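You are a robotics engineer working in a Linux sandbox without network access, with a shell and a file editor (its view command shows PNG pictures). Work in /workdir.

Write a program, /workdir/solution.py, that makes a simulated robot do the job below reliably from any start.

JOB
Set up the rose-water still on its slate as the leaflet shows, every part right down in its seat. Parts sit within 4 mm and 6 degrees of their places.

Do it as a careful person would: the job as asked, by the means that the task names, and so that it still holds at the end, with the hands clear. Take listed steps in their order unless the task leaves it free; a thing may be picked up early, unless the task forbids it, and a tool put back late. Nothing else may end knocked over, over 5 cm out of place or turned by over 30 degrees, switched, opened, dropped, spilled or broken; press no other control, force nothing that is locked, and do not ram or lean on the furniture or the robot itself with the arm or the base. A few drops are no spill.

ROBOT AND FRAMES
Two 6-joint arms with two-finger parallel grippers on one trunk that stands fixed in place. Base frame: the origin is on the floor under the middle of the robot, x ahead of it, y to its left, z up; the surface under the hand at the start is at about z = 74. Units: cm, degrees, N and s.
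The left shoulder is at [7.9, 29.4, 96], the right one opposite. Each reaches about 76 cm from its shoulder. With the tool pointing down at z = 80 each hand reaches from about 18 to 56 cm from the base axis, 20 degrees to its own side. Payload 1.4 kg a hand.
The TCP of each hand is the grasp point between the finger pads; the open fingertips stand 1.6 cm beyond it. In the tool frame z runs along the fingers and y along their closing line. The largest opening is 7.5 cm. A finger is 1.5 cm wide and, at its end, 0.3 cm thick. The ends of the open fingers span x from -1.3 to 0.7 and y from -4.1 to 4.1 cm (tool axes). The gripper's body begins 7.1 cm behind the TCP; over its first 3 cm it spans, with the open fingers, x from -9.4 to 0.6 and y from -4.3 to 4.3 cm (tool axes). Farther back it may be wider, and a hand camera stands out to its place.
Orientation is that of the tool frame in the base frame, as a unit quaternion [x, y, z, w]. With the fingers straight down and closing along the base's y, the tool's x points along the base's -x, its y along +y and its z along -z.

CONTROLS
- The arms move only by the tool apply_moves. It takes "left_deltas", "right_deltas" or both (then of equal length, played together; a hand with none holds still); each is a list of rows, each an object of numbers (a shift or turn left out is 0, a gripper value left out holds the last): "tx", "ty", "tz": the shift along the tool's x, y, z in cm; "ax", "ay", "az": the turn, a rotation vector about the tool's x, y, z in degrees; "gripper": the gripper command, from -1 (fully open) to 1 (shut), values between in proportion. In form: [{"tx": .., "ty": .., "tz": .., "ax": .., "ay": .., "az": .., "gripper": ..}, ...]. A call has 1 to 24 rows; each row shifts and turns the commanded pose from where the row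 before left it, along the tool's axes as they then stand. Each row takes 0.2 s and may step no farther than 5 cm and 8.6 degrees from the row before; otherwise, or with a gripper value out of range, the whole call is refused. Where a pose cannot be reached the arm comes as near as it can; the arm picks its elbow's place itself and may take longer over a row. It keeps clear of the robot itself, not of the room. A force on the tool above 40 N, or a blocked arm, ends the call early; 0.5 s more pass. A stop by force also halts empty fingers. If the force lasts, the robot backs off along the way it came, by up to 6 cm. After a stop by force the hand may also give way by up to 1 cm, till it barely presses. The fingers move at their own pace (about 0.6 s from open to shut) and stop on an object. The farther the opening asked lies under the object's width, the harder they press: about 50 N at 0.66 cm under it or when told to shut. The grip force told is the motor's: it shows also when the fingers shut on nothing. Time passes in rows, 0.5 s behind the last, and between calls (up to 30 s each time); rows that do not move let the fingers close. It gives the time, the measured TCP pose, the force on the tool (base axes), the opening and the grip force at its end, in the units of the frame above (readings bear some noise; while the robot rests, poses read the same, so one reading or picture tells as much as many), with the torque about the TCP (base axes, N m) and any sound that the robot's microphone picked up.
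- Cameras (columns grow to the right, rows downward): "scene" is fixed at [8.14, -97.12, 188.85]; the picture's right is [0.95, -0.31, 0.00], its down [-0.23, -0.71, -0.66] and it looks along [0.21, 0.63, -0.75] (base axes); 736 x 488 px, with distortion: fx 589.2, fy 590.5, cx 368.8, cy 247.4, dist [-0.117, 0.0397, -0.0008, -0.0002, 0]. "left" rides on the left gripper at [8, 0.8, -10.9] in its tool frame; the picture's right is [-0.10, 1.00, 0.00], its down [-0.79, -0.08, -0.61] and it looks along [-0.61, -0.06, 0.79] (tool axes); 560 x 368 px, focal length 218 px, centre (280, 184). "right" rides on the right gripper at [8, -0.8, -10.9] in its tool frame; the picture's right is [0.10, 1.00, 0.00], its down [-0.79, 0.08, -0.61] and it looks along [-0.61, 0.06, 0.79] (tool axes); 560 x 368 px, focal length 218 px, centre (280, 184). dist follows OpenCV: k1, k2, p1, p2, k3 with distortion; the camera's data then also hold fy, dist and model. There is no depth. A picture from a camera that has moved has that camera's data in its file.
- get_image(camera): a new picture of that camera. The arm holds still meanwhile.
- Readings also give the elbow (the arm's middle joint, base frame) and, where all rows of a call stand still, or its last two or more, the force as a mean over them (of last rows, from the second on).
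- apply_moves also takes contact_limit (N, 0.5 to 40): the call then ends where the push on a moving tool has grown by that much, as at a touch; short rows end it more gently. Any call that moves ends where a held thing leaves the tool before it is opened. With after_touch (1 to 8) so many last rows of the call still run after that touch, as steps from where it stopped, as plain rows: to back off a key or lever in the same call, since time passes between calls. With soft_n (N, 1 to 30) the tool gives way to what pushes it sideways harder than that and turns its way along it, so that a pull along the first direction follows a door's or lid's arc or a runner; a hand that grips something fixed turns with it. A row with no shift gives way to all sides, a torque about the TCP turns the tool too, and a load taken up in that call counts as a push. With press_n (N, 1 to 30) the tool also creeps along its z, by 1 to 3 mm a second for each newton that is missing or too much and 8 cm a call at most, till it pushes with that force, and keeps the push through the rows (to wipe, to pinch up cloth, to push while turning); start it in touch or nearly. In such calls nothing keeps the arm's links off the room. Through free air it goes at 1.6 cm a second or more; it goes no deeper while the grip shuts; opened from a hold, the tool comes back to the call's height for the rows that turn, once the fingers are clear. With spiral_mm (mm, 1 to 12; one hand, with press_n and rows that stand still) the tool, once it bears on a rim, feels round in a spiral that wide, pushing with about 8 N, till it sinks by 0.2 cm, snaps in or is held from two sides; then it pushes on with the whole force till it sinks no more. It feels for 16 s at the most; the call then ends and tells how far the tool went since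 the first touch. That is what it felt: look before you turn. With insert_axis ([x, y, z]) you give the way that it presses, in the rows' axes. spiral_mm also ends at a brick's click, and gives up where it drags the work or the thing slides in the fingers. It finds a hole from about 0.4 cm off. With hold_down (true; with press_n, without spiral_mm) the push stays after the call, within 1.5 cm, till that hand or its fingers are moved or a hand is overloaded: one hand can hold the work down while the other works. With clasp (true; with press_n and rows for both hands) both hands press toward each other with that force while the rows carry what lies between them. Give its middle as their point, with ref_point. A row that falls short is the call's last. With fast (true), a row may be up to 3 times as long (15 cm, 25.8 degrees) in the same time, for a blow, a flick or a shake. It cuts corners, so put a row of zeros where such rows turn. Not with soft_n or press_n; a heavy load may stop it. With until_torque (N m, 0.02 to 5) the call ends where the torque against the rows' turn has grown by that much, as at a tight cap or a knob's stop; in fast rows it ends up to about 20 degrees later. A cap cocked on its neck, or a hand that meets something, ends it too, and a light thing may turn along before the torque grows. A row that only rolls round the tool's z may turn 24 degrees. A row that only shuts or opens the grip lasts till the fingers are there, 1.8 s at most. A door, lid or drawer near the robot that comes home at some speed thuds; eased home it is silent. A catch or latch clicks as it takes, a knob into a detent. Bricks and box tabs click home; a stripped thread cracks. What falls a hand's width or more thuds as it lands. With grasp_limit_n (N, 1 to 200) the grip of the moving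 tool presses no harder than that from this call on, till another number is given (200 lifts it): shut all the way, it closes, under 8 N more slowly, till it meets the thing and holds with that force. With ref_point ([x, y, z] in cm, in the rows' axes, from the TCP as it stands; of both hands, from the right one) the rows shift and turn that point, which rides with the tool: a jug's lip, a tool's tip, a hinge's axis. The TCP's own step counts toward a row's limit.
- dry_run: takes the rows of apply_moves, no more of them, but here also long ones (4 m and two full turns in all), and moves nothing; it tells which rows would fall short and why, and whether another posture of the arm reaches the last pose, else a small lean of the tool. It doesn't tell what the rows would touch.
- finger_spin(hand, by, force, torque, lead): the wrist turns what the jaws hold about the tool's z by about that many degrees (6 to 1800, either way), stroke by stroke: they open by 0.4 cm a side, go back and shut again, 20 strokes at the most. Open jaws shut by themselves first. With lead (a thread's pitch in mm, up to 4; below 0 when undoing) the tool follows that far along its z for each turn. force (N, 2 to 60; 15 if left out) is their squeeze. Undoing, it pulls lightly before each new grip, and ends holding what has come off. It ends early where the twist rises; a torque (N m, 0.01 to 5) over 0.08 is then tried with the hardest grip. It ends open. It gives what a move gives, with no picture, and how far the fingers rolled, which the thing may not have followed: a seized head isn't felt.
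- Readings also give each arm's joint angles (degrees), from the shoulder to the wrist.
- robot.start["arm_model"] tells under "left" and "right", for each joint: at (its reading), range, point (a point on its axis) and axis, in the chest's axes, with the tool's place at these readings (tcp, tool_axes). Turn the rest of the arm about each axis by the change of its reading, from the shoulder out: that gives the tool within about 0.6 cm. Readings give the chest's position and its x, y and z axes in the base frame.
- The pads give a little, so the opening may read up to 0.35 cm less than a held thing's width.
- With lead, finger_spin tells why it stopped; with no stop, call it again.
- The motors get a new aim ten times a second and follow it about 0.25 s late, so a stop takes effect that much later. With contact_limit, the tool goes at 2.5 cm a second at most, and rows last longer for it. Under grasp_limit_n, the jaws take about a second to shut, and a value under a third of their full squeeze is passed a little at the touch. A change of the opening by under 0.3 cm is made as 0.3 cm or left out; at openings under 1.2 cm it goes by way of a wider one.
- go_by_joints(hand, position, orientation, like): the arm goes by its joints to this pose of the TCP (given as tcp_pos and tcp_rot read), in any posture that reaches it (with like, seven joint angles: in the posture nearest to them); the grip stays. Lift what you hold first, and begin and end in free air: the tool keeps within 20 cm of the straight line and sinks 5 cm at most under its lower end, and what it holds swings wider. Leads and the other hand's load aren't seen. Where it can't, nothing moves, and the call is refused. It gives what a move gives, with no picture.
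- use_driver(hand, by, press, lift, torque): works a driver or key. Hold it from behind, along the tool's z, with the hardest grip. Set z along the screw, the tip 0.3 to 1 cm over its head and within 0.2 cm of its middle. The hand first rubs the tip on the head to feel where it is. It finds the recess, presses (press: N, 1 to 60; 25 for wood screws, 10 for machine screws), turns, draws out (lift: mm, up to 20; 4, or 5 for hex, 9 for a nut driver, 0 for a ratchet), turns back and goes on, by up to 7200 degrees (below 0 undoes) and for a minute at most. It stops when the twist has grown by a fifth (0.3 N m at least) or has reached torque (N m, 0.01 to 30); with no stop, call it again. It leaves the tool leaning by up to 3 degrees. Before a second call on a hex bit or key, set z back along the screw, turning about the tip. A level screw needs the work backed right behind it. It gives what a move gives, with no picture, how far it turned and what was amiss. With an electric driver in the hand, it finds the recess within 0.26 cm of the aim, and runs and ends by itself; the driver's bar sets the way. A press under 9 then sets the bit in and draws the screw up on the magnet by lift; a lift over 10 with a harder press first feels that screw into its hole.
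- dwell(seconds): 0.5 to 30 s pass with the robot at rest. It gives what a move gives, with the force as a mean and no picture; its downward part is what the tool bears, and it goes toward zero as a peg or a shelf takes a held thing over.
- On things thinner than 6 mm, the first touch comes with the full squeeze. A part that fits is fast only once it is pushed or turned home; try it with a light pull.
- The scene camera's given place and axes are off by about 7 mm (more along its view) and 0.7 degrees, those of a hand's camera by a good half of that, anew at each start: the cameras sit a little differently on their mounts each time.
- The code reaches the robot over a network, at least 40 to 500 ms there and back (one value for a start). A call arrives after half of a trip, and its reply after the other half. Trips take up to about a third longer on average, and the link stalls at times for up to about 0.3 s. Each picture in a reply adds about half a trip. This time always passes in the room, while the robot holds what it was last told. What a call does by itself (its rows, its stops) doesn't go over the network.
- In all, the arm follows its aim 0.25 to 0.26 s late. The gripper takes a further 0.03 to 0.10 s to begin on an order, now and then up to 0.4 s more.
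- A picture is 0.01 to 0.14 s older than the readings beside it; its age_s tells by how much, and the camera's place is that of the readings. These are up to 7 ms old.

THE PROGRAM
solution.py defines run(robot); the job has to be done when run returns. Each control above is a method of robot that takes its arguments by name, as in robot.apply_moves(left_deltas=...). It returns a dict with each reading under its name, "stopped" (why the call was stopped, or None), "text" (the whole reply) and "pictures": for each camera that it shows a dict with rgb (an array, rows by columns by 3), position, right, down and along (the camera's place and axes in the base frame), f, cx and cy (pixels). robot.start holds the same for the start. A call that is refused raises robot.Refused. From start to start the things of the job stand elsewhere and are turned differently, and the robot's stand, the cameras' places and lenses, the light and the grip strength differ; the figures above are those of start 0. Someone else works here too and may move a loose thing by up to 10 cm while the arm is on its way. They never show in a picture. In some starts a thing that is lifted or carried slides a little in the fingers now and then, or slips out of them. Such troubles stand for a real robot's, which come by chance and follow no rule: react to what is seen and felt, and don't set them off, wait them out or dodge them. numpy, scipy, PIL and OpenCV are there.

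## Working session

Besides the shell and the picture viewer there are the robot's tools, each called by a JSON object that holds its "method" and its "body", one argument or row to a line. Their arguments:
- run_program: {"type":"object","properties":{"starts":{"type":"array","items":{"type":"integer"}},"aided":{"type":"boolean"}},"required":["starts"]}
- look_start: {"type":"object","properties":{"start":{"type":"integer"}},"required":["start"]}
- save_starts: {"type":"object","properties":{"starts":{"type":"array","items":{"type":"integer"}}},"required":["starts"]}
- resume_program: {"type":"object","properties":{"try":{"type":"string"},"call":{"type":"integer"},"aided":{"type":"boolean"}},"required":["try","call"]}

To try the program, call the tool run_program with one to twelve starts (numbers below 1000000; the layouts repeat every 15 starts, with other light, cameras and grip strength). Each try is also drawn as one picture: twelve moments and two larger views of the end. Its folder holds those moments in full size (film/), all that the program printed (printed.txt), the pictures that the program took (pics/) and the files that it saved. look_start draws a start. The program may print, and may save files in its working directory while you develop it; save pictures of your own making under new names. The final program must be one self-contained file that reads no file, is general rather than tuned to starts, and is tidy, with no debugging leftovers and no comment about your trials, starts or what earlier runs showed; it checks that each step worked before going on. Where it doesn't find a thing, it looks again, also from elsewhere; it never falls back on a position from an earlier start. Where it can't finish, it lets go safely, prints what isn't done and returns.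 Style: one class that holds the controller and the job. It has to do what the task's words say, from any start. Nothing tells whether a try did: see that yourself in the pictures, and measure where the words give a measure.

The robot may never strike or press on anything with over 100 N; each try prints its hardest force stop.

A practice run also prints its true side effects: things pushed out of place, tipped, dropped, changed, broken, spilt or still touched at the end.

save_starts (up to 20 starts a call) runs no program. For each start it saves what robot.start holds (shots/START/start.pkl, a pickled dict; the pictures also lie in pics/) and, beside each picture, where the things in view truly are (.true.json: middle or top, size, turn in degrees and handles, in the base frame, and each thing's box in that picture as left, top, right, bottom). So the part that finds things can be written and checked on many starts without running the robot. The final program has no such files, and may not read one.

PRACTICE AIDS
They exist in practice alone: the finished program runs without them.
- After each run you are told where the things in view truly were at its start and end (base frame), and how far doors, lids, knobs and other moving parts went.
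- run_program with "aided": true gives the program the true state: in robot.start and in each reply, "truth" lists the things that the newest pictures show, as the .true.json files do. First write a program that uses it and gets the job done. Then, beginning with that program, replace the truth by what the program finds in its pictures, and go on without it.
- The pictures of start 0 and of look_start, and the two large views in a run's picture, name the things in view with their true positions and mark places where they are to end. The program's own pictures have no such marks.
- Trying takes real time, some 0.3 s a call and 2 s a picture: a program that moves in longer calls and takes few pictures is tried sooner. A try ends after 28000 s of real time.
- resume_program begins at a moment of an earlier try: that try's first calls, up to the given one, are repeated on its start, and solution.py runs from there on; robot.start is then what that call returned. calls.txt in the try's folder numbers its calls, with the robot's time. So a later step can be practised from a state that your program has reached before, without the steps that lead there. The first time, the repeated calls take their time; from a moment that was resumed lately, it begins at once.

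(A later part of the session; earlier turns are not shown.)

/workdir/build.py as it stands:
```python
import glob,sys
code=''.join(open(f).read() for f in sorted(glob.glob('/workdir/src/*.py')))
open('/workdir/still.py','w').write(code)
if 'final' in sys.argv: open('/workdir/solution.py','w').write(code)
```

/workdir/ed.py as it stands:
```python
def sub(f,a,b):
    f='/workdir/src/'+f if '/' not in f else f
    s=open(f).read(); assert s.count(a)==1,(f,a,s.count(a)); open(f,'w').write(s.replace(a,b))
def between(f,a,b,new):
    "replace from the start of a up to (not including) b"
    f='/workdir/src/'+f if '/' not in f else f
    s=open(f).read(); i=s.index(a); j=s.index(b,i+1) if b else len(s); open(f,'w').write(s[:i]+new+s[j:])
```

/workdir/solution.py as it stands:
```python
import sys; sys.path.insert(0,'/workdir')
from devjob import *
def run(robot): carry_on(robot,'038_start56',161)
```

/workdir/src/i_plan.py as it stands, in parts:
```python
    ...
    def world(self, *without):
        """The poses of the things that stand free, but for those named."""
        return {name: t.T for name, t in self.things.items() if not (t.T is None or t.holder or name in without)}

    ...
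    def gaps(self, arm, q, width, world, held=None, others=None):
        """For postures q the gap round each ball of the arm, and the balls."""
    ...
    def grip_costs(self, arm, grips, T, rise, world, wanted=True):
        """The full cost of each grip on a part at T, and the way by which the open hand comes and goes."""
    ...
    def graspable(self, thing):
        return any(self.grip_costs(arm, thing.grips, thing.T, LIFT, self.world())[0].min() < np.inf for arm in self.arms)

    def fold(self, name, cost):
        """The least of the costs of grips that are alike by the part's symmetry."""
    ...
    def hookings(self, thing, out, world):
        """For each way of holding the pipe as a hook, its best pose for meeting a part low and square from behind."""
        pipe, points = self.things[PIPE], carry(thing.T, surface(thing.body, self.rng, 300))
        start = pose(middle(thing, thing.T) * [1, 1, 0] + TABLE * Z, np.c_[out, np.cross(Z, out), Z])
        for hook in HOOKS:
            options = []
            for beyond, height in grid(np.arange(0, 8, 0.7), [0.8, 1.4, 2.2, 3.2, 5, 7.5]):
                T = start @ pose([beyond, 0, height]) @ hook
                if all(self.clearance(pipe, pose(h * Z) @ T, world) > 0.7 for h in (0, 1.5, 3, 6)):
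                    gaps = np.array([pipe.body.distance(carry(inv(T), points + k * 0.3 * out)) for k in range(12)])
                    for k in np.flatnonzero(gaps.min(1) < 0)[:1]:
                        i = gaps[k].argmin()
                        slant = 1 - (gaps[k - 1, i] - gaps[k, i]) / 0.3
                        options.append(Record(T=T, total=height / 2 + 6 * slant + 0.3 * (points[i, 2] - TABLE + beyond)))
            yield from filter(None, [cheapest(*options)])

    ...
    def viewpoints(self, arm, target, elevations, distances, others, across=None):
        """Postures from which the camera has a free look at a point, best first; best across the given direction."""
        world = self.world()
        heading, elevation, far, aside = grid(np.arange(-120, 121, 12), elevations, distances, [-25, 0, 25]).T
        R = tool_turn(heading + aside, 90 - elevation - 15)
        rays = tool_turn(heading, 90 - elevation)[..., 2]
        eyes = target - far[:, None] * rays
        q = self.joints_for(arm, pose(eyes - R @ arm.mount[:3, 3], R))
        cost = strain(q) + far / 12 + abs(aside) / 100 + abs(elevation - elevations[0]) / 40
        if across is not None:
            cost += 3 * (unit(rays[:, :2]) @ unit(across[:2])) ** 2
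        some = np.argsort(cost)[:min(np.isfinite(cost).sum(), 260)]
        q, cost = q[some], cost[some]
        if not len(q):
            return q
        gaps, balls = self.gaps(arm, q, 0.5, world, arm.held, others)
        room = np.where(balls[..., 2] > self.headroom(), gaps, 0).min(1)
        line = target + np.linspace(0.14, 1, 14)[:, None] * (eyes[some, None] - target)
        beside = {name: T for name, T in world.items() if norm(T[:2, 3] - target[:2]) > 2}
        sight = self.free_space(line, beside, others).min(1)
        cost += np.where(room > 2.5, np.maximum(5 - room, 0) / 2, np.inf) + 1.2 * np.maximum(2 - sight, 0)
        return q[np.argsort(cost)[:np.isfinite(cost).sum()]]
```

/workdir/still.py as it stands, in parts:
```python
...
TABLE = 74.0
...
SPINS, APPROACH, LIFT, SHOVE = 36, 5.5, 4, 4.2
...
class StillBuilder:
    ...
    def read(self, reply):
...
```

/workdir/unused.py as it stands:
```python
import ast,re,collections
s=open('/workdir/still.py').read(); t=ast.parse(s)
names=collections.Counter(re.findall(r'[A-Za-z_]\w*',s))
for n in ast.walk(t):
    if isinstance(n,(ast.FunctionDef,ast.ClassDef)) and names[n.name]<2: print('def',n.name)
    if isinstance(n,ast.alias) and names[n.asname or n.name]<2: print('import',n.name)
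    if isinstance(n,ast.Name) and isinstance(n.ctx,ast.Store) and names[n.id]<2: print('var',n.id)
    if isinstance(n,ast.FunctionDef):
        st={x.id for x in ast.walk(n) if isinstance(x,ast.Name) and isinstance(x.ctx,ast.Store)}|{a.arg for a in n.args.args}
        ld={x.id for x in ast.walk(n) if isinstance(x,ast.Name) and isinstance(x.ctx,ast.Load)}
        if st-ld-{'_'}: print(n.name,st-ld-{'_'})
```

```bash
cd /workdir && cat src/h_find.py
```

```text
    # ------------------------------------------------------------------------------------------------ finding

    def prepare(self, view):
        """Gives a view its colours against the table's, and weights for the pixels that nothing known explains."""
        kept, self.x = self.x, self.x.copy()
        self.x[view.arm.at][WANDER] = view.wander
        view.items, self.x = self.stage(view), kept
        if not hasattr(view, 'tint'):
            points = carry(inv(view.T), grid(np.arange(32, 85, 1.5), np.arange(-62, 63, 1.5), [TABLE]))
            points = points[~self.hidden(view, view.items, points)]
            if len(points) > 150:
                view.arm.table.append(np.median(sample(view.rgb, project(view, points)), axis=0))
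            view.tint = tint(view.rgb, np.median(view.arm.table, axis=0))
        solids, rests, slate, rings = np.zeros((4, *view.rgb.shape[:2]), np.float32)
        for key, item in view.items.items():
            for shell in item.body.shells:
                points = carry(item.T, shell)
                pixels = project(view, points[points[:, 2] > 1]).round().clip(-9999, 9999).astype(np.int32)
                if len(pixels) > 2:
                    mask = {SLATE: slate, DRILLED: rests, STEPPED: rests}.get(key, solids)
                    cv2.fillConvexPoly(mask, cv2.convexHull(pixels), 1)
            if key == SLATE:
                points = carry(item.T, item.body.skin[item.body.paint == 'brass', :3])
                rings[tuple(project(view, points[in_frame(view, points)]).round().astype(int).T[::-1])] = 1
        if self.inland is not None:
            top = np.float32(self.inland.reshape(FIELD_SIZE) > 0)
            solids = np.maximum(solids, 1 - cv2.warpPerspective(top, cell_pixels(view, 0), view.rgb.shape[1::-1]))
        solids, rests, slate = (cv2.dilate(mask, np.ones((3, 3))) for mask in (solids, rests, slate))
        view.open = (1 - solids) * (1 - rests)
        view.explained = np.max([solids, rests * paint_share(view, 'wood'), slate * paint_share(view, 'slate'),
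                                 cv2.dilate(rings, np.ones((7, 7)))], axis=0)

    def sights(self, thing, T, views, most=5):
        """The best views of a thing at the pose T, each with the thing's pose from the camera and its edges."""
        sights = []
        centre = middle(thing, T)
        for view in sorted(views, key=lambda view: norm(view.T[:3, 3] - centre)):
            item = Record(key=thing.name, body=thing.body, T=inv(view.T) @ T)
            if len(sights) < most and self.show_edges(view, {**view.items, thing.name: item}, thing.name):
                sights.append((view, item.T, item.edges))
        return sights

    def rate(self, thing, T, views):
        """The share of a thing's edges at the pose T that the views bear out, each within its own small error."""
        found, length = 0, 15
        for sight in self.sights(thing, T, views):
            fit = polish([sight], sigmas(0.003 * norm(sight[1][:3, 3]), 0.1), np.zeros(6))
            found, length = found + fit.merit, length + fit.length
        return found / length

    def refine(self, thing, T, views, shift, free):
        """The pose near T at which a thing's edges fit the views best; unless it is free it stays as it rests."""
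        swing = min(45 / thing.body.radius, 9)
        frame = adjoint(pose(thing.body.centre, T[:3, :3].T))
        yaw = 1 if abs(T[2, 2]) > 0.99 and thing.name not in UNROUND else swing
        play = sigmas(shift / 2, 1.3 * swing) if free else sigmas([shift, shift, 0.15], [0.7, 0.7, yaw])
        covariance = frame @ play @ frame.T
        for scale in (1, 0.4, 0.1) if free else (1, 0.1):
            sights = self.sights(thing, T, views)
            if sights:
                T = T @ twist(match_edges(sights, covariance * scale, self.rng, 700, 1))
        return T

    def lying(self, thing, views, allowed, fallen):
        """Likely poses of a thing on the bare table by its colours, each with its merit."""
        poses = table_poses(thing, fallen)
        tall = 1 if thing.name == LEAFLET else max(carry(T, thing.body.cloud)[:, 2].max() for T in poses)
        volume = paint_volume(views, set(thing.body.paint), int(tall / CELL) + 3)
        fits = np.array([paint_fit(volume, thing.body, T) for T in poses]) * allowed
        least, most = (0.35, 30) if fallen and thing.name in STEPS else (0.5, 6 if thing.name in TIPPY else 3)
        least, guesses = max(0.08, least * fits.max()), []
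        while len(guesses) < most and fits.max() > least:
            k, i, j = np.unravel_index(fits.argmax(), fits.shape)
            guesses.append((fits.max(), pose([*(FIELD_CORNER + CELL * np.array([i, j])), TABLE]) @ poses[k]))
            alike = [angle(T[:3, 2], poses[k][:3, 2]) < 50 for T in poses]
            fits[alike, max(i - 6, 0):i + 7, max(j - 6, 0):j + 7] = 0
        return guesses

    def leaning(self, thing, views):
        """Likely poses of a thing on or against others by its colours, each with its merit."""
        volume, world = paint_volume(views, set(thing.body.paint), 44), self.world()
        cells = np.argwhere((volume > 0.25) & (self.inland.reshape(FIELD_SIZE) > 0))
        seeds = CELLS[0] + CELL * cells[:, [1, 2, 0]]
        room = self.free_space(seeds, world, table=0)
        volume[tuple(cells[room < -0.2].T)] = -0.5
        seeds, guesses = seeds[(room > 0) & (room < 3)], []
        poses, merits = tumble_fit(volume, thing.body, seeds, self.rng) if len(seeds) else ([], np.zeros(0))
        for i in np.argsort(-merits)[:(merits > 0.1).sum()]:
            alike = [norm(middle(thing, T) - middle(thing, poses[i])) < 2.5 and angle(T[:3, 2], poses[i][:3, 2]) < 25
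                     for _, T in guesses]
            if len(guesses) < 12 and not any(alike) and -0.8 < self.clearance(thing, poses[i], world, 0) < 1:
                guesses.append((merits[i], poses[i]))
        return guesses

    def clearance(self, thing, T, world, table=TABLE):
        return self.free_space(carry(T, thing.body.cloud[::3]), world, table=table).min()

    def sunk(self, thing, T):
        """The pose T, moved straight down or up till the thing just bears on what is under it."""
        world, T = self.world(thing.name), pose(Z) @ T
        for _ in range(25):
            T = pose(-(self.clearance(thing, T, world) + 0.05).clip(0, 3) * Z) @ T
        return T

    def guesses(self, thing, views, allowed, fallen):
        """Poses worth trying for a thing, each with its merit and whether the thing is free to tilt there."""
        homes = [self.things[rest].T @ seat for name, rest, seat in STANDS
                 if name == thing.name and self.things[rest].T is not None]
        guesses = [(0.4, T, False) for T in homes]
        if fallen or not homes:
            guesses += [(merit, T, False) for merit, T in self.lying(thing, views, allowed, fallen)]
        if fallen and thing.name in STEPS:
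            guesses += [(merit, T, True) for merit, T in self.leaning(thing, views)]
            if STEPS[thing.name].base in self.seated + [SLATE] and self.things[SLATE].T is not None:
                guesses.append((0.3, self.seat_pose(thing.name), True))
        if thing.name in self.lost:
            leans = [np.zeros(3)] + list(0.4 * ring(6)) * (thing.name in STEPS)
            guesses += [(0.3, self.sunk(thing, self.lost[thing.name] @ twist(np.r_[0, 0, 0, lean], thing.body.centre)),
                         thing.name in STEPS) for lean in leans]
        return guesses

    def offers(self, thing, guesses, views):
        """Each guess fitted to the views and rated, if there is room for it; it ranks lower upside down."""
        for merit, T, free in guesses:
            T = self.refine(thing, T, views, 0.8 + 0.04 * thing.body.radius, free)
            if thing.name in UNROUND:
                spins = T @ spin(np.array(UNROUND[thing.name][1]))
                T = self.refine(thing, max(spins, key=lambda T: self.rate(thing, T, views)), views, 0.25, free)
            if self.has_room(thing, T) and not (free and self.clearance(thing, T, self.world()) > 0.5):
                rating = self.rate(thing, T, views) - 0.02 * (1 - T[2, 2]) - 0.03 * free
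                yield Record(thing=thing, T=T, place=middle(thing, T), merit=merit, rating=rating,
                             rank=rating + 0.3 * merit - 0.1 * (T[2, 2] < -0.9))

    def search(self, things, views, fallen=False):
        """The poses that views offer for things, one for each place, the best borne out first."""
        def best(offers):
            return [offer for offer in sorted(offers, key=lambda offer: -offer.rank) if not any(
                rival.thing is offer.thing and rival.rank > offer.rank and norm(rival.place - offer.place) < 2
                for rival in offers)]

        for view in views:
            self.prepare(view)
        allowed = (self.inland > 1.2) & (fallen | (CELLS[:, 0] < 87)) & (self.free_space(CELLS + Z, self.world()) > 0)
        found = []
        for thing in things:
            guesses = self.guesses(thing, views, allowed.reshape(FIELD_SIZE), fallen)
            offers = best(list(self.offers(thing, guesses, views)))
            for near in offers[:3 * (fallen and thing.body.radius < 4)]:
                turned = [pose([*(near.place - middle(thing, T))[:2], TABLE]) @ T for T in table_poses(thing, fallen)]
                offers += self.offers(thing, [(near.merit, T, False) for T in turned], views)
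            found += offers
        return best(found)

    def has_room(self, thing, T):
        return self.clearance(thing, T, self.world(*[rest for name, rest, _ in STANDS if name == thing.name])) > -0.6

    def accept(self, offer, least):
        """Gives a missing thing an offered pose if that is borne out so well and there is room for it."""
        thing = offer.thing
        if thing.T is None and offer.rating > least and self.has_room(thing, offer.T):
            self.put(thing, offer.T, self.standing(offer.T, 0.3))
            self.lost.pop(thing.name, None)

    @staticmethod
    def standing(T, shift):
        """The covariance of a thing that rests at about the pose T."""
        flat = adjoint(pose(R=T[:3, :3].T))
        upright = T[2, 2] > 0.995 and T[2, 3] < TABLE + 0.4
        return flat @ sigmas([shift, shift, 0.03 if upright else 0.1], [0.15, 0.15, 3] if upright else 2.5) @ flat.T

    def anchor(self, views):
        """Finds the slate while the cameras' true poses are still unknown; tells whether that worked."""
        slate, tries = self.things[SLATE], []
        for view in views:
            self.prepare(view)
            tries += [(merit, view, T) for merit, T in self.lying(slate, [view], True, False)[:1]]
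        before, results = self.belief(), [(0.15, self.belief())]
        for _, view, T in sorted(tries, key=lambda t: -t[0])[:3]:
            for flip in (0, 180):
                self.believe(before)
                self.put(slate, T @ spin(flip), sigmas([7, 7, 0.02], [0.05, 0.05, 5]))
                item = self.stage(view)[SLATE]
                self.learn(skew(unit(inv(item.T)[:3, 3])) @ item.A[:3], np.zeros(3), np.eye(3))
                same_arm = [view] + [other for _, other, _ in tries if other.arm is view.arm][:2]
                seen = [s for s in (self.absorb(other).support.get(SLATE) for other in same_arm) if s]
                borne = sum((s.share - 0.3) * s.length for s in seen) / sum([s.length for s in seen], 100)
                results.append((borne, self.belief()))
        self.believe(max(results, key=lambda result: result[0])[1])
        return slate.T is not None

    def reconcile(self, views):
        """Works out the arms' errors and the things' poses anew from the views, starting from what is known."""
        self.P = block_diag(*[0.25 * part for part in ARM_ERRORS] * 2, np.zeros((len(self.x) - 60,) * 2))
        for thing in self.things.values():
            if thing.T is not None:
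                self.put(thing, thing.T, self.standing(thing.T, 0.5))
        for view in sorted(views, key=lambda v: -sum(s.length for key, s in v.support.items() if key in self.things)):
            self.absorb(view)

    def take_stock(self, views):
        """Finds what isn't known yet in the views, the large things first."""
        if self.things[SLATE].T is None:
            if not self.anchor(views):
                return
            slate = self.things[SLATE].T[:3, 3]
            for view in sorted(views, key=lambda view: angle(view.T[:3, 2], slate - view.T[:3, 3])):
                self.prepare(self.absorb(view))
            self.inland = table_top(views, self.things[SLATE].T[:3, :3])
        for names in ROUNDS + [list(self.things)]:
            wanted = [self.things[name] for name in names if self.things[name].T is None]
            if wanted:
                for offer in self.search(wanted, views):
                    self.accept(offer, 0.4)
                if names is ROUNDS[1] or names is ROUNDS[-1]:
                    self.reconcile(views)

    def inspect(self, target, count, elevations, distances):
        """Views of a place from several sides."""
        views = []
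        for arm in sorted(self.arms, key=lambda arm: norm(arm.root - target)):
            if len(views) < count:
                self.park(self.other(arm))
                if not arm.held:
                    self.open_to(arm, 0.4)
                ranges = np.add(distances, 18 * bool(arm.held))
                for q in self.viewpoints(arm, target, elevations, ranges, self.other_balls(arm))[:60]:
                    eye = (self.posture(arm, q)[0] @ arm.mount)[:3, 3]
                    if len(views) < count and all(angle(eye - target, view.T[:3, 3] - target) > 20 for view in views):
                        path = self.route(arm, q)
                        if path is not None:
                            self.follow(arm, path)
                            views.append(self.look(arm))
        return views

    def missing(self):
        return [t for name, t in self.things.items() if t.T is None and (name in STEPS or name in self.lost)]

    def strays(self):
        """The loose things that pictures have failed to show in their places."""
        return [thing for name, thing in self.things.items()
                if thing.T is not None and thing.misses > 1 and not thing.holder and name not in self.seated + [SLATE]]

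    def sweep(self, swerve):
        """Views of the whole table from the free hands."""
        views = []
        for arm in (arm for arm in self.arms if not arm.held):
            self.park(self.other(arm))
            self.open_to(arm, 0.4)
            for heading, *spot in SURVEY:
                self.travel(arm, self.around_root(arm, heading + swerve, *spot))
                views.append(self.shoot(arm) if self.inland is None else self.look(arm))
        return views

    def survey(self):
        """Looks over the whole table, and again from elsewhere for what that doesn't show."""
        views = []
        for swerve in (0, 9):
            if self.inland is None:
                views += self.sweep(swerve)
                self.take_stock(views)
        if self.inland is None:
            raise Setback('the slate is nowhere to be seen')
        self.comb(views, [None])

    def comb(self, views, places):
        """Looks round some places, then all over the table, and closely at what is likely, till nothing is missing.

        The place None stands for a sweep of the whole table, unless there are views and no other places.
        """
        tried = []
        for place in places + list(grid([72, 45], [-30, 30, 0, -55, 55], [TABLE])):
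            if not self.missing():
                return
            if place is not None:
                views += self.inspect(np.r_[place[:2], TABLE + 2], 4, [58, 45, 70], [30, 36, 44])
            elif len(places) > 1 or not views:
                views += self.sweep(0)
            for again in (True, True, False):
                del views[:-MOST_VIEWS]
                offers = self.search(self.missing(), views, fallen=True)
                for offer in offers:
                    inspected = any(norm(offer.place - near) < 4 for near in tried)
                    self.accept(offer, 0.58 if not inspected else 0.44 if offer.rank < 0.5 else 0.37)
                likely = [offer.place for offer in offers if offer.thing.T is None and offer.rating > 0.15
                          and all(norm(offer.place - near) > 4 for near in tried)]
                if not (likely and again):
                    break
                tried.append(likely[0])
                views += self.inspect(likely[0], 3, [50, 35, 65, 80], [19, 23, 28, 36])

    def lose(self, thing):
        self.lost[thing.name], thing.T = thing.T, None

    def find_lost(self, wanted):
        """Looks for the things that aren't where they were, once all has come to rest, and for a missing wanted one."""
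        for attempt in range(4):
            strays = self.strays()
            if not strays and (wanted is None or wanted.T is not None or attempt > 1):
                return
            for thing in strays:
                self.lose(thing)
            self.robot.dwell(seconds=10)
            places = np.array([middle(self.things[name], T) for name, T in self.lost.items()]).reshape(-1, 3)
            self.comb([], list(places[spread(places * [1, 1, 0], 15)]) + [None])
            for name in set(self.lost) - set(STEPS):
                self.put(self.things[name], self.lost.pop(name), sigmas(0.3, 1))
```

```bash
cd /workdir && grep -n '#\|"""' src/d_image.py | head -80; grep -n "def lying" -A6 src/*.py; grep -n "def fold\|def pace\|self.fold\|self.pace\|self.lying" src/*.py devjob.py devrun.py
```

```text
1:# ------------------------------------------------------------------------------------------------- pictures
13:    """The values at the nearest pixels of an image, or of the given layers of a stack."""
26:    """Brightness and two colour differences, scaled so that their edges compare."""
32:    """Where a body's edge points fall in the picture, and the normals there; T is its pose from the camera."""
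38:    """For each pixel the offsets along its normal at which the picture has an edge, and their weights."""
56:    """How clearly each pixel lies on an edge of each of eight directions, in 127ths."""
71:    """Weights that make each stretch of edge count alike, however many points fall on it."""
76:    """How far each edge point moves along its normal for each twist of its body."""
83:    """The picture's edges near those of a body at the pose T from the camera."""
91:    """For the traced points of a body at T: how far the picture bears each out, its error and its slopes."""
100:    """The twist, within a covariance, that roughly lays a body's edges best on those of some pictures."""
122:    """The best fit of a body's edges close to a twist: the twist, the length borne out and the whole length."""
133:    """The likeliest twist of a body for some pictures: the best fit close by, or a clearly better one farther off.
136:    """
147:# Each paint's range of brightness, redness and blueness, as logarithms against the table's colour.
163:    """How well each pixel fits a paint."""
171:    """The homography from a level of cells to a view's pixels."""
177:    """For cells over the table, by level, how far the views agree that something with these paints is there."""
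192:    """How far each cell lies inside the rim of the table that the views show, a rectangle along the given axes."""
200:    """For each cell, how well the body at the pose T over that cell fills a volume and leaves its surround free."""
215:    """Poses through some seed points, turned any way, at which a body fills a volume well, and how well."""
src/h_find.py:64:    def lying(self, thing, views, allowed, fallen):
src/h_find.py-65-        """Likely poses of a thing on the bare table by its colours, each with its merit."""
src/h_find.py-66-        poses = table_poses(thing, fallen)
src/h_find.py-67-        tall = 1 if thing.name == LEAFLET else max(carry(T, thing.body.cloud)[:, 2].max() for T in poses)
src/h_find.py-68-        volume = paint_volume(views, set(thing.body.paint), int(tall / CELL) + 3)
src/h_find.py-69-        fits = np.array([paint_fit(volume, thing.body, T) for T in poses]) * allowed
src/h_find.py-70-        least, most = (0.35, 30) if fallen and thing.name in STEPS else (0.5, 6 if thing.name in TIPPY else 3)
src/h_find.py:111:            guesses += [(merit, T, False) for merit, T in self.lying(thing, views, allowed, fallen)]
src/h_find.py:176:            tries += [(merit, view, T) for merit, T in self.lying(slate, [view], True, False)[:1]]
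src/i_plan.py:105:    def fold(self, name, cost):
src/i_plan.py:113:            usable = np.isfinite(sum(self.fold(name, self.reach_costs(arm, grips, *end)) for end in (source, target)))
src/i_plan.py:117:                usable = usable & np.isfinite(self.fold(name, ends[-1][0]))
src/i_plan.py:118:            total = sum(self.fold(name, cost) for cost, _ in ends)
src/i_plan.py:184:            row = np.ravel([self.fold(thing.name, cost) for cost in each])
src/i_plan.py:393:                return self.pace(arm, *map(np.concatenate, zip(*[tried[leg] for leg in legs])))
src/i_plan.py:428:    def pace(self, arm, path, gap):
```

```bash
cd /workdir && cat > e1.py <<'E'
from ed import *
sub('i_plan.py','''        return any(self.grip_costs(arm, thing.grips, thing.T, LIFT, self.world())[0].min() < np.inf for arm in self.arms)

    def fold(self, name, cost):''','''        world = self.world()
        return any(self.grip_costs(arm, thing.grips, thing.T, LIFT, world)[0].min() < np.inf for arm in self.arms)

    @staticmethod
    def fold(name, cost):''')
sub('i_plan.py','''                        slant = 1 - (gaps[k - 1, i] - gaps[k, i]) / 0.3
                        options.append(Record(T=T, total=height / 2 + 6 * slant + 0.3 * (points[i, 2] - TABLE + beyond)))''','''                        slant, above = 1 - (gaps[k - 1, i] - gaps[k, i]) / 0.3, points[i, 2] - TABLE
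                        options.append(Record(T=T, total=height / 2 + 6 * slant + 0.3 * (above + beyond)))''')
sub('i_plan.py','''    def pace(self, arm, path, gap):''','''    @staticmethod
    def pace(arm, path, gap):''')
sub('h_find.py','''    def lying(self, thing, views, allowed, fallen):''','''    @staticmethod
    def lying(thing, views, allowed, fallen):''')
sub('h_find.py','''        """Looks for the things that aren't where they were, once all has come to rest, and for a missing wanted one."""''','''        """Looks for a missing wanted thing and for those that aren't where they were, once they've stopped rolling."""''')
E
python3 e1.py && python3 build.py final && awk 'length>120{print FILENAME": "FNR": "length}' solution.py; python3 unused.py; python3 -m pyflakes solution.py 2>&1 | head; python3 -m pycodestyle --max-line-length=120 solution.py 2>&1 | head; python3 -c "import ast;ast.parse(open('solution.py').read())"; wc solution.py; grep -n -i "open(\|pickle\|truth\|debug\|start [0-9]\|trial\|print(" solution.py; grep -n "^    # ---" -B2 solution.py; cp -r src old/src_ctx13a
```

```text
def __init__
python3.13: No module named pyflakes
python3.13: No module named pycodestyle
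  2412  16501 132399 solution.py
633:        trial = T @ twist(size * rng.normal(size=(len(T), 6)) * np.repeat([0.5, 0.5 / body.radius], 3), body.centre)
634:        T = np.where((merit(trial) > merit(T))[:, None, None], trial, T)
1754:                trial = T @ twist(size * self.rng.normal(size=(len(T), 6)) * np.repeat([0.5, 0.1], 3))
1755:                span, centre, slip = pad_contacts(carry(inv(trial), points))
1756:                trial = trial @ pose(centre[:, None] * Y)
1757:                risk = slip / 2 + strain(self.joints_for(arm, trial))
1758:                risk += self.tightness(arm, trial, opening(span.round()), world, 9)
1760:                T[better], gap[better], slope[better], cost[better] = (v[better] for v in (trial, span, slip, risk))
2377:                print(f'Setback: {setback}.')
2392:                print(f'Setback: {setback}.')
2406:            print(f'Giving up: {trouble}.')
2408:        print('Not seated: ' + ', '.join(self.undone()) + '.' if self.undone() else 'The still is set up.')
855-            arm.mount = inv(forward(arm, arm.q)[0]) @ self.camera_reading(robot.start['pictures'][arm.name])
856-
857:    # ------------------------------------------------------------------------------------------ what is known
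--
961-        self.P = self.P - gain @ A @ self.P
962-
963:    # ------------------------------------------------------------------------------------------------- seeing
--
1162-                self.put(boiler, boiler.T @ spin(best), sigmas(0.2, 2))
1163-                raise Setback(f'the {boiler.name} is turned otherwise than it seemed')
1164:    # ------------------------------------------------------------------------------------------------ finding
--
1470-                self.put(self.things[name], self.lost.pop(name), sigmas(0.3, 1))
1471-
1472:    # ----------------------------------------------------------------------------------------------- planning
--
1934-        return q[np.argsort(cost)[:np.isfinite(cost).sum()]]
1935-
1936:    # ------------------------------------------------------------------------------------------------- moving
--
2038-
2039-
2040:    # ------------------------------------------------------------------------------------------------ handling
--
2282-            self.lose(thing)
2283-
2284:    # ------------------------------------------------------------------------------------------------ the steps
```

```bash
cd /workdir && sed -i '1i\\' src/h_find.py && python3 - <<'E'
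import re
s=open('/workdir/src/j_move.py').read().rstrip('\n')+'\n'; open('/workdir/src/j_move.py','w').write(s)
E
sed -i 's/\btrial\b/varied/g' src/*.py && python3 build.py final && awk 'length>120{print FILENAME": "FNR": "length}' solution.py; grep -n "^    # ---" -B2 solution.py | head -40; grep -n "varied" solution.py; python3 - <<'E'
s=open('/workdir/solution.py').read()
import re
print([s[:m.start()].count('\n') for m in re.finditer(r'\n\n\n+    ',s)], [s[:m.start()].count('\n') for m in re.finditer(r'\n\n\n\n',s)])
E
```

```text
855-            arm.mount = inv(forward(arm, arm.q)[0]) @ self.camera_reading(robot.start['pictures'][arm.name])
856-
857:    # ------------------------------------------------------------------------------------------ what is known
--
961-        self.P = self.P - gain @ A @ self.P
962-
963:    # ------------------------------------------------------------------------------------------------- seeing
--
1163-                raise Setback(f'the {boiler.name} is turned otherwise than it seemed')
1164-
1165:    # ------------------------------------------------------------------------------------------------ finding
--
1471-                self.put(self.things[name], self.lost.pop(name), sigmas(0.3, 1))
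1472-
1473:    # ----------------------------------------------------------------------------------------------- planning
--
1935-        return q[np.argsort(cost)[:np.isfinite(cost).sum()]]
1936-
1937:    # ------------------------------------------------------------------------------------------------- moving
--
2038-            self.travel(arm, goal)
2039-
2040:    # ------------------------------------------------------------------------------------------------ handling
--
2282-            self.lose(thing)
2283-
2284:    # ------------------------------------------------------------------------------------------------ the steps
633:        varied = T @ twist(size * rng.normal(size=(len(T), 6)) * np.repeat([0.5, 0.5 / body.radius], 3), body.centre)
634:        T = np.where((merit(varied) > merit(T))[:, None, None], varied, T)
1755:                varied = T @ twist(size * self.rng.normal(size=(len(T), 6)) * np.repeat([0.5, 0.1], 3))
1756:                span, centre, slip = pad_contacts(carry(inv(varied), points))
1757:                varied = varied @ pose(centre[:, None] * Y)
1758:                risk = slip / 2 + strain(self.joints_for(arm, varied))
1759:                risk += self.tightness(arm, varied, opening(span.round()), world, 9)
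1761:                T[better], gap[better], slope[better], cost[better] = (v[better] for v in (varied, span, slip, risk))
[] []
```

{"method": "run_program", "body": {
  "starts": [105,106,107,108,109,110],
  "aided": false
}}

```text
start 105: the program ran to its end; ended at 2202 s after 786 calls; force stops 0; side effects: none; picture: runs/048_start105/film.png
truly, at the start (base frame, cm): spirit burner middle [34.0, 17.0, 75.6], turned -85.0 degrees; wick holder middle [66.5, -20.5, 77.9], turned -90.0 degrees; black stove ring middle [60.6, 25.6, 78.0], turned 0.0 degrees; copper boiler middle [46.6, 43.3, 78.4], turned -141.0 degrees; petal sieve middle [46.0, 23.6, 75.4], turned 92.0 degrees; petal column middle [63.4, 49.8, 76.9], turned 87.0 degrees; copper helmet middle [35.5, 27.7, 77.4], turned -86.0 degrees; receiving bottle middle [37.2, -37.7, 77.3], turned 175.0 degrees; steel drip cone middle [44.2, -33.0, 75.9], turned 127.0 degrees; black tripod middle [42.7, -49.6, 79.9], turned -137.0 degrees; cooler pot middle [33.3, -14.9, 77.8], turned -178.0 degrees; cooling coil middle [51.9, -24.0, 79.9], turned -92.0 degrees; vapour pipe middle [38.3, 2.2, 79.7], turned -65.0 degrees; dial thermometer middle [65.9, -4.0, 75.5], turned -69.0 degrees; stepped rest middle [38.3, 2.2, 77.4], turned -65.0 degrees; slate base middle [54.8, 0.0, 75.3], turned -90.0 degrees
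truly, at the end (base frame, cm): black stove ring middle [54.8, 7.5, 79.8], turned -25.0 degrees; copper boiler middle [54.8, 7.5, 87.2], turned 89.0 degrees; petal column middle [54.8, 7.4, 93.7], turned 53.0 degrees; copper helmet middle [54.8, 7.4, 99.2], turned -116.0 degrees; receiving bottle middle [54.8, -8.4, 79.1], turned -145.0 degrees; steel drip cone middle [54.8, -8.4, 82.5], turned 158.0 degrees; black tripod middle [54.9, -8.5, 81.7], turned -90.0 degrees; cooler pot middle [54.8, -8.5, 90.8], turned -173.0 degrees; cooling coil middle [54.9, -8.5, 91.7], turned -64.0 degrees; vapour pipe middle [54.9, -0.6, 101.5], turned -90.0 degrees; dial thermometer middle [54.9, 7.4, 106.6], turned -93.0 degrees; stepped rest middle [38.0, 2.1, 77.4], turned -66.0 degrees
The still is set up.

start 106: the program ran to its end; ended at 957 s after 503 calls; force stops 0; side effects: none; picture: runs/048_start106/film.png
truly, at the start (base frame, cm): spirit burner middle [35.9, 48.1, 75.6], turned 105.0 degrees; wick holder middle [61.8, -17.0, 77.9], turned -90.0 degrees; black stove ring middle [58.6, 28.6, 78.0], turned -87.0 degrees; copper boiler middle [49.2, 51.5, 78.4], turned 0.0 degrees; petal sieve middle [47.7, 36.0, 75.4], turned 107.0 degrees; petal column middle [64.2, 40.6, 76.9], turned 36.0 degrees; copper helmet middle [35.4, 29.4, 77.4], turned 101.0 degrees; receiving bottle middle [52.3, -36.1, 77.3], turned -1.0 degrees; steel drip cone middle [69.4, -25.2, 75.9], turned -57.0 degrees; black tripod middle [39.8, -38.6, 79.9], turned 114.0 degrees; cooler pot middle [36.3, -24.8, 77.8], turned 83.0 degrees; cooling coil middle [67.9, -36.2, 79.9], turned 8.0 degrees; vapour pipe middle [38.0, 6.9, 79.7], turned -72.0 degrees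; dial thermometer middle [67.7, -16.7, 75.5], turned 88.0 degrees; stepped rest middle [38.0, 6.9, 77.4], turned -72.0 degrees; drilled rest middle [61.8, -26.7, 75.7], turned -90.0 degrees
truly, at the end (base frame, cm): black stove ring middle [54.8, 12.5, 79.8], turned -110.0 degrees; copper boiler middle [54.8, 12.6, 87.2], turned -91.0 degrees; petal column middle [54.7, 12.5, 93.7], turned 1.0 degrees; copper helmet middle [54.8, 12.5, 99.2], turned 81.0 degrees; receiving bottle middle [54.8, -3.4, 79.1], turned 98.0 degrees; steel drip cone middle [54.8, -3.4, 82.5], turned -27.0 degrees; black tripod middle [54.9, -3.5, 81.7], turned 150.0 degrees; cooler pot middle [54.8, -3.5, 90.8], turned 87.0 degrees; cooling coil middle [54.8, -3.6, 91.7], turned 40.0 degrees; vapour pipe middle [54.8, 4.4, 101.5], turned -90.0 degrees; dial thermometer middle [54.8, 12.4, 106.6], turned 136.0 degrees; stepped rest middle [37.9, 7.0, 77.4], turned -72.0 degrees; drilled rest middle [61.8, -26.8, 75.7], turned -90.0 degrees
The still is set up.

start 107: the program ran to its end; ended at 1074 s after 498 calls; force stops 0; side effects: none; picture: runs/048_start107/film.png
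truly, at the start (base frame, cm): spirit burner middle [37.9, 6.1, 75.6], turned -25.0 degrees; wick holder middle [66.8, -32.0, 77.9], turned -90.0 degrees; black stove ring middle [67.0, 13.6, 78.0], turned -14.0 degrees; copper boiler middle [41.1, 33.5, 78.4], turned 150.0 degrees; petal sieve middle [50.7, 13.7, 75.4], turned 89.0 degrees; petal column middle [59.1, 30.0, 76.9], turned -16.0 degrees; copper helmet middle [39.4, 15.6, 77.4], turned -81.0 degrees; receiving bottle middle [39.2, -31.1, 77.3], turned 178.0 degrees; steel drip cone middle [73.1, -25.1, 75.9], turned -27.0 degrees; black tripod middle [46.2, -49.0, 79.9], turned -87.0 degrees; cooler pot middle [50.3, -34.1, 77.8], turned 53.0 degrees; cooling coil middle [59.0, -60.6, 79.9], turned -142.0 degrees; vapour pipe middle [40.5, -9.6, 79.7], turned -104.0 degrees; dial thermometer middle [62.0, -48.7, 75.0], turned 127.0 degrees
truly, at the end (base frame, cm): spirit burner middle [59.8, -2.4, 77.4], turned 3.0 degrees; black stove ring middle [59.8, -2.5, 79.8], turned -23.0 degrees; copper boiler middle [59.9, -2.5, 87.2], turned 87.0 degrees; petal column middle [59.8, -2.6, 93.7], turned -50.0 degrees; copper helmet middle [59.8, -2.5, 99.2], turned -98.0 degrees; receiving bottle middle [59.8, -18.5, 79.1], turned -173.0 degrees; steel drip cone middle [59.9, -18.3, 82.5], turned -28.0 degrees; black tripod middle [59.8, -18.5, 81.7], turned -90.0 degrees; cooler pot middle [59.7, -18.5, 90.8], turned 91.0 degrees; cooling coil middle [59.8, -18.5, 91.7], turned -97.0 degrees; vapour pipe middle [59.8, -10.5, 101.5], turned -90.0 degrees; dial thermometer middle [59.8, -2.5, 106.6], turned -23.0 degrees; stepped rest middle [40.3, -9.7, 77.4], turned -105.0 degrees
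The still is set up.

start 108: the program ran to its end; ended at 1112 s after 532 calls; force stops 0; side effects: none; picture: runs/048_start108/film.png
truly, at the start (base frame, cm): spirit burner middle [38.4, 30.8, 75.6], turned -94.0 degrees; wick holder middle [63.3, -12.7, 77.9], turned -89.0 degrees; black stove ring middle [65.4, 35.2, 78.0], turned -88.0 degrees; copper boiler middle [47.7, 62.5, 78.4], turned 159.0 degrees; petal sieve middle [45.1, 40.2, 75.4], turned 127.0 degrees; petal column middle [60.3, 47.9, 76.9], turned 118.0 degrees; copper helmet middle [33.6, 39.9, 77.4], turned -87.0 degrees; receiving bottle middle [36.9, -8.6, 77.3], turned 36.0 degrees; steel drip cone middle [71.1, -21.8, 75.9], turned -108.0 degrees; black tripod middle [50.8, -35.8, 79.9], turned -42.0 degrees; cooler pot middle [49.1, -13.4, 77.8], turned -167.0 degrees; cooling coil middle [67.2, -46.8, 78.3], turned -88.0 degrees; vapour pipe middle [36.8, 12.9, 79.7], turned -102.0 degrees; dial thermometer middle [37.0, -19.4, 75.5], turned -143.0 degrees; stepped rest middle [36.8, 12.9, 77.4], turned -102.0 degrees; slate base middle [54.8, 10.0, 75.3], turned -90.0 degrees
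truly, at the end (base frame, cm): black stove ring middle [54.8, 17.5, 79.8], turned -118.0 degrees; copper boiler middle [54.8, 17.5, 87.2], turned 92.0 degrees; petal column middle [54.7, 17.5, 93.7], turned 73.0 degrees; copper helmet middle [54.7, 17.4, 99.2], turned -137.0 degrees; receiving bottle middle [54.8, 1.4, 79.1], turned 48.0 degrees; black tripod middle [54.8, 1.5, 81.7], turned 30.0 degrees; cooler pot middle [54.9, 1.4, 90.8], turned -160.0 degrees; cooling coil middle [54.9, 1.4, 91.7], turned 122.0 degrees; vapour pipe middle [54.9, 9.5, 101.5], turned -89.0 degrees; dial thermometer middle [54.9, 17.5, 106.6], turned -91.0 degrees; stepped rest middle [36.6, 12.9, 77.4], turned -102.0 degrees
Setback: the left arm was stopped: stopped in row 6 (left hand): the held thing left the tool; the commanded pose is now the measured one.
The still is set up.

start 109: the program ran to its end; ended at 930 s after 506 calls; force stops 0; side effects: none; picture: runs/048_start109/film.png
truly, at the start (base frame, cm): spirit burner middle [37.7, 3.1, 75.6], turned -111.0 degrees; wick holder middle [64.8, -35.7, 77.9], turned -93.0 degrees; black stove ring middle [66.6, 18.6, 78.0], turned -88.0 degrees; copper boiler middle [55.3, 39.6, 78.4], turned 41.0 degrees; petal sieve middle [52.6, 22.3, 75.4], turned 173.0 degrees; petal column middle [56.0, 13.7, 76.9], turned -86.0 degrees; copper helmet middle [42.1, 18.5, 77.4], turned 109.0 degrees; receiving bottle middle [47.7, -22.2, 77.3], turned 24.0 degrees; steel drip cone middle [73.5, -15.0, 75.9], turned 73.0 degrees; black tripod middle [48.0, -52.0, 79.9], turned -150.0 degrees; cooler pot middle [53.5, -34.9, 77.8], turned -98.0 degrees; cooling coil middle [38.7, -39.0, 79.9],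 turned 92.0 degrees; vapour pipe middle [39.4, -18.3, 79.7], turned -82.0 degrees; dial thermometer middle [73.6, -52.5, 75.5], turned 156.0 degrees; stepped rest middle [39.4, -18.3, 77.4], turned -82.0 degrees; drilled rest middle [64.4, -45.4, 75.7], turned -93.0 degrees
truly, at the end (base frame, cm): spirit burner middle [59.9, -2.5, 77.4], turned -131.0 degrees; black stove ring middle [59.7, -2.6, 79.8], turned -104.0 degrees; copper boiler middle [59.6, -2.6, 87.2], turned -89.0 degrees; petal column middle [59.7, -2.6, 93.7], turned -65.0 degrees; copper helmet middle [59.7, -2.6, 99.2], turned 98.0 degrees; receiving bottle middle [59.8, -18.5, 79.1], turned 10.0 degrees; steel drip cone middle [59.8, -18.5, 82.5], turned 53.0 degrees; black tripod middle [59.8, -18.6, 81.7], turned -90.0 degrees; cooler pot middle [59.9, -18.5, 90.8], turned -71.0 degrees; cooling coil middle [59.9, -18.6, 91.7], turned 123.0 degrees; vapour pipe middle [59.8, -10.5, 101.5], turned -89.0 degrees; dial thermometer middle [59.7, -2.5, 106.6], turned -141.0 degrees; stepped rest middle [39.2, -18.4, 77.4], turned -82.0 degrees; drilled rest middle [64.3, -45.4, 75.7], turned -92.0 degrees
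Setback: the right arm was stopped: stopped in row 1 (right hand): the held thing left the tool; the commanded pose is now the measured one.
The still is set up.

start 110: the program ran to its end; ended at 1009 s after 510 calls; force stops 0; side effects: none; picture: runs/048_start110/film.png
truly, at the start (base frame, cm): spirit burner middle [33.0, 28.2, 75.6], turned -164.0 degrees; wick holder middle [61.8, -32.0, 77.9], turned -90.0 degrees; black stove ring middle [60.4, 14.3, 78.0], turned -122.0 degrees; copper boiler middle [55.1, 41.1, 78.4], turned -120.0 degrees; petal sieve middle [33.0, 7.2, 75.4], turned -18.0 degrees; petal column middle [68.9, -6.4, 76.9], turned 148.0 degrees; copper helmet middle [42.7, 24.2, 77.4], turned 64.0 degrees; receiving bottle middle [35.9, -48.0, 77.3], turned -149.0 degrees; steel drip cone middle [54.0, -29.9, 75.9], turned 106.0 degrees; black tripod middle [49.3, -44.9, 79.9], turned 41.0 degrees; cooler pot middle [34.5, -32.2, 77.8], turned -82.0 degrees; cooling coil middle [72.4, -41.7, 79.9], turned -94.0 degrees; vapour pipe middle [36.6, -14.6, 79.7], turned -107.0 degrees; dial thermometer middle [69.6, -32.5, 75.5], turned 68.0 degrees; stepped rest middle [36.6, -14.6, 77.4], turned -107.0 degrees; drilled rest middle [61.8, -41.8, 75.7], turned -90.0 degrees
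truly, at the end (base frame, cm): spirit burner middle [54.9, -2.5, 77.4], turned -131.0 degrees; black stove ring middle [54.9, -2.5, 79.8], turned -124.0 degrees; copper boiler middle [54.8, -2.4, 87.2], turned -91.0 degrees; petal column middle [54.9, -2.4, 93.7], turned 159.0 degrees; copper helmet middle [54.8, -2.5, 99.2], turned 40.0 degrees; receiving bottle middle [54.8, -18.4, 79.1], turned -155.0 degrees; steel drip cone middle [54.8, -18.4, 82.5], turned 137.0 degrees; black tripod middle [54.8, -18.5, 81.7], turned 30.0 degrees; cooler pot middle [54.7, -18.5, 90.8], turned -63.0 degrees; cooling coil middle [54.8, -18.5, 91.7], turned -65.0 degrees; vapour pipe middle [54.8, -10.5, 101.5], turned -90.0 degrees; dial thermometer middle [54.8, -2.5, 106.6], turned 98.0 degrees; stepped rest middle [36.5, -14.6, 77.4], turned -107.0 degrees; drilled rest middle [61.8, -41.8, 75.7], turned -90.0 degrees
Setback: the black tripod isn't where it was.
The still is set up.
```

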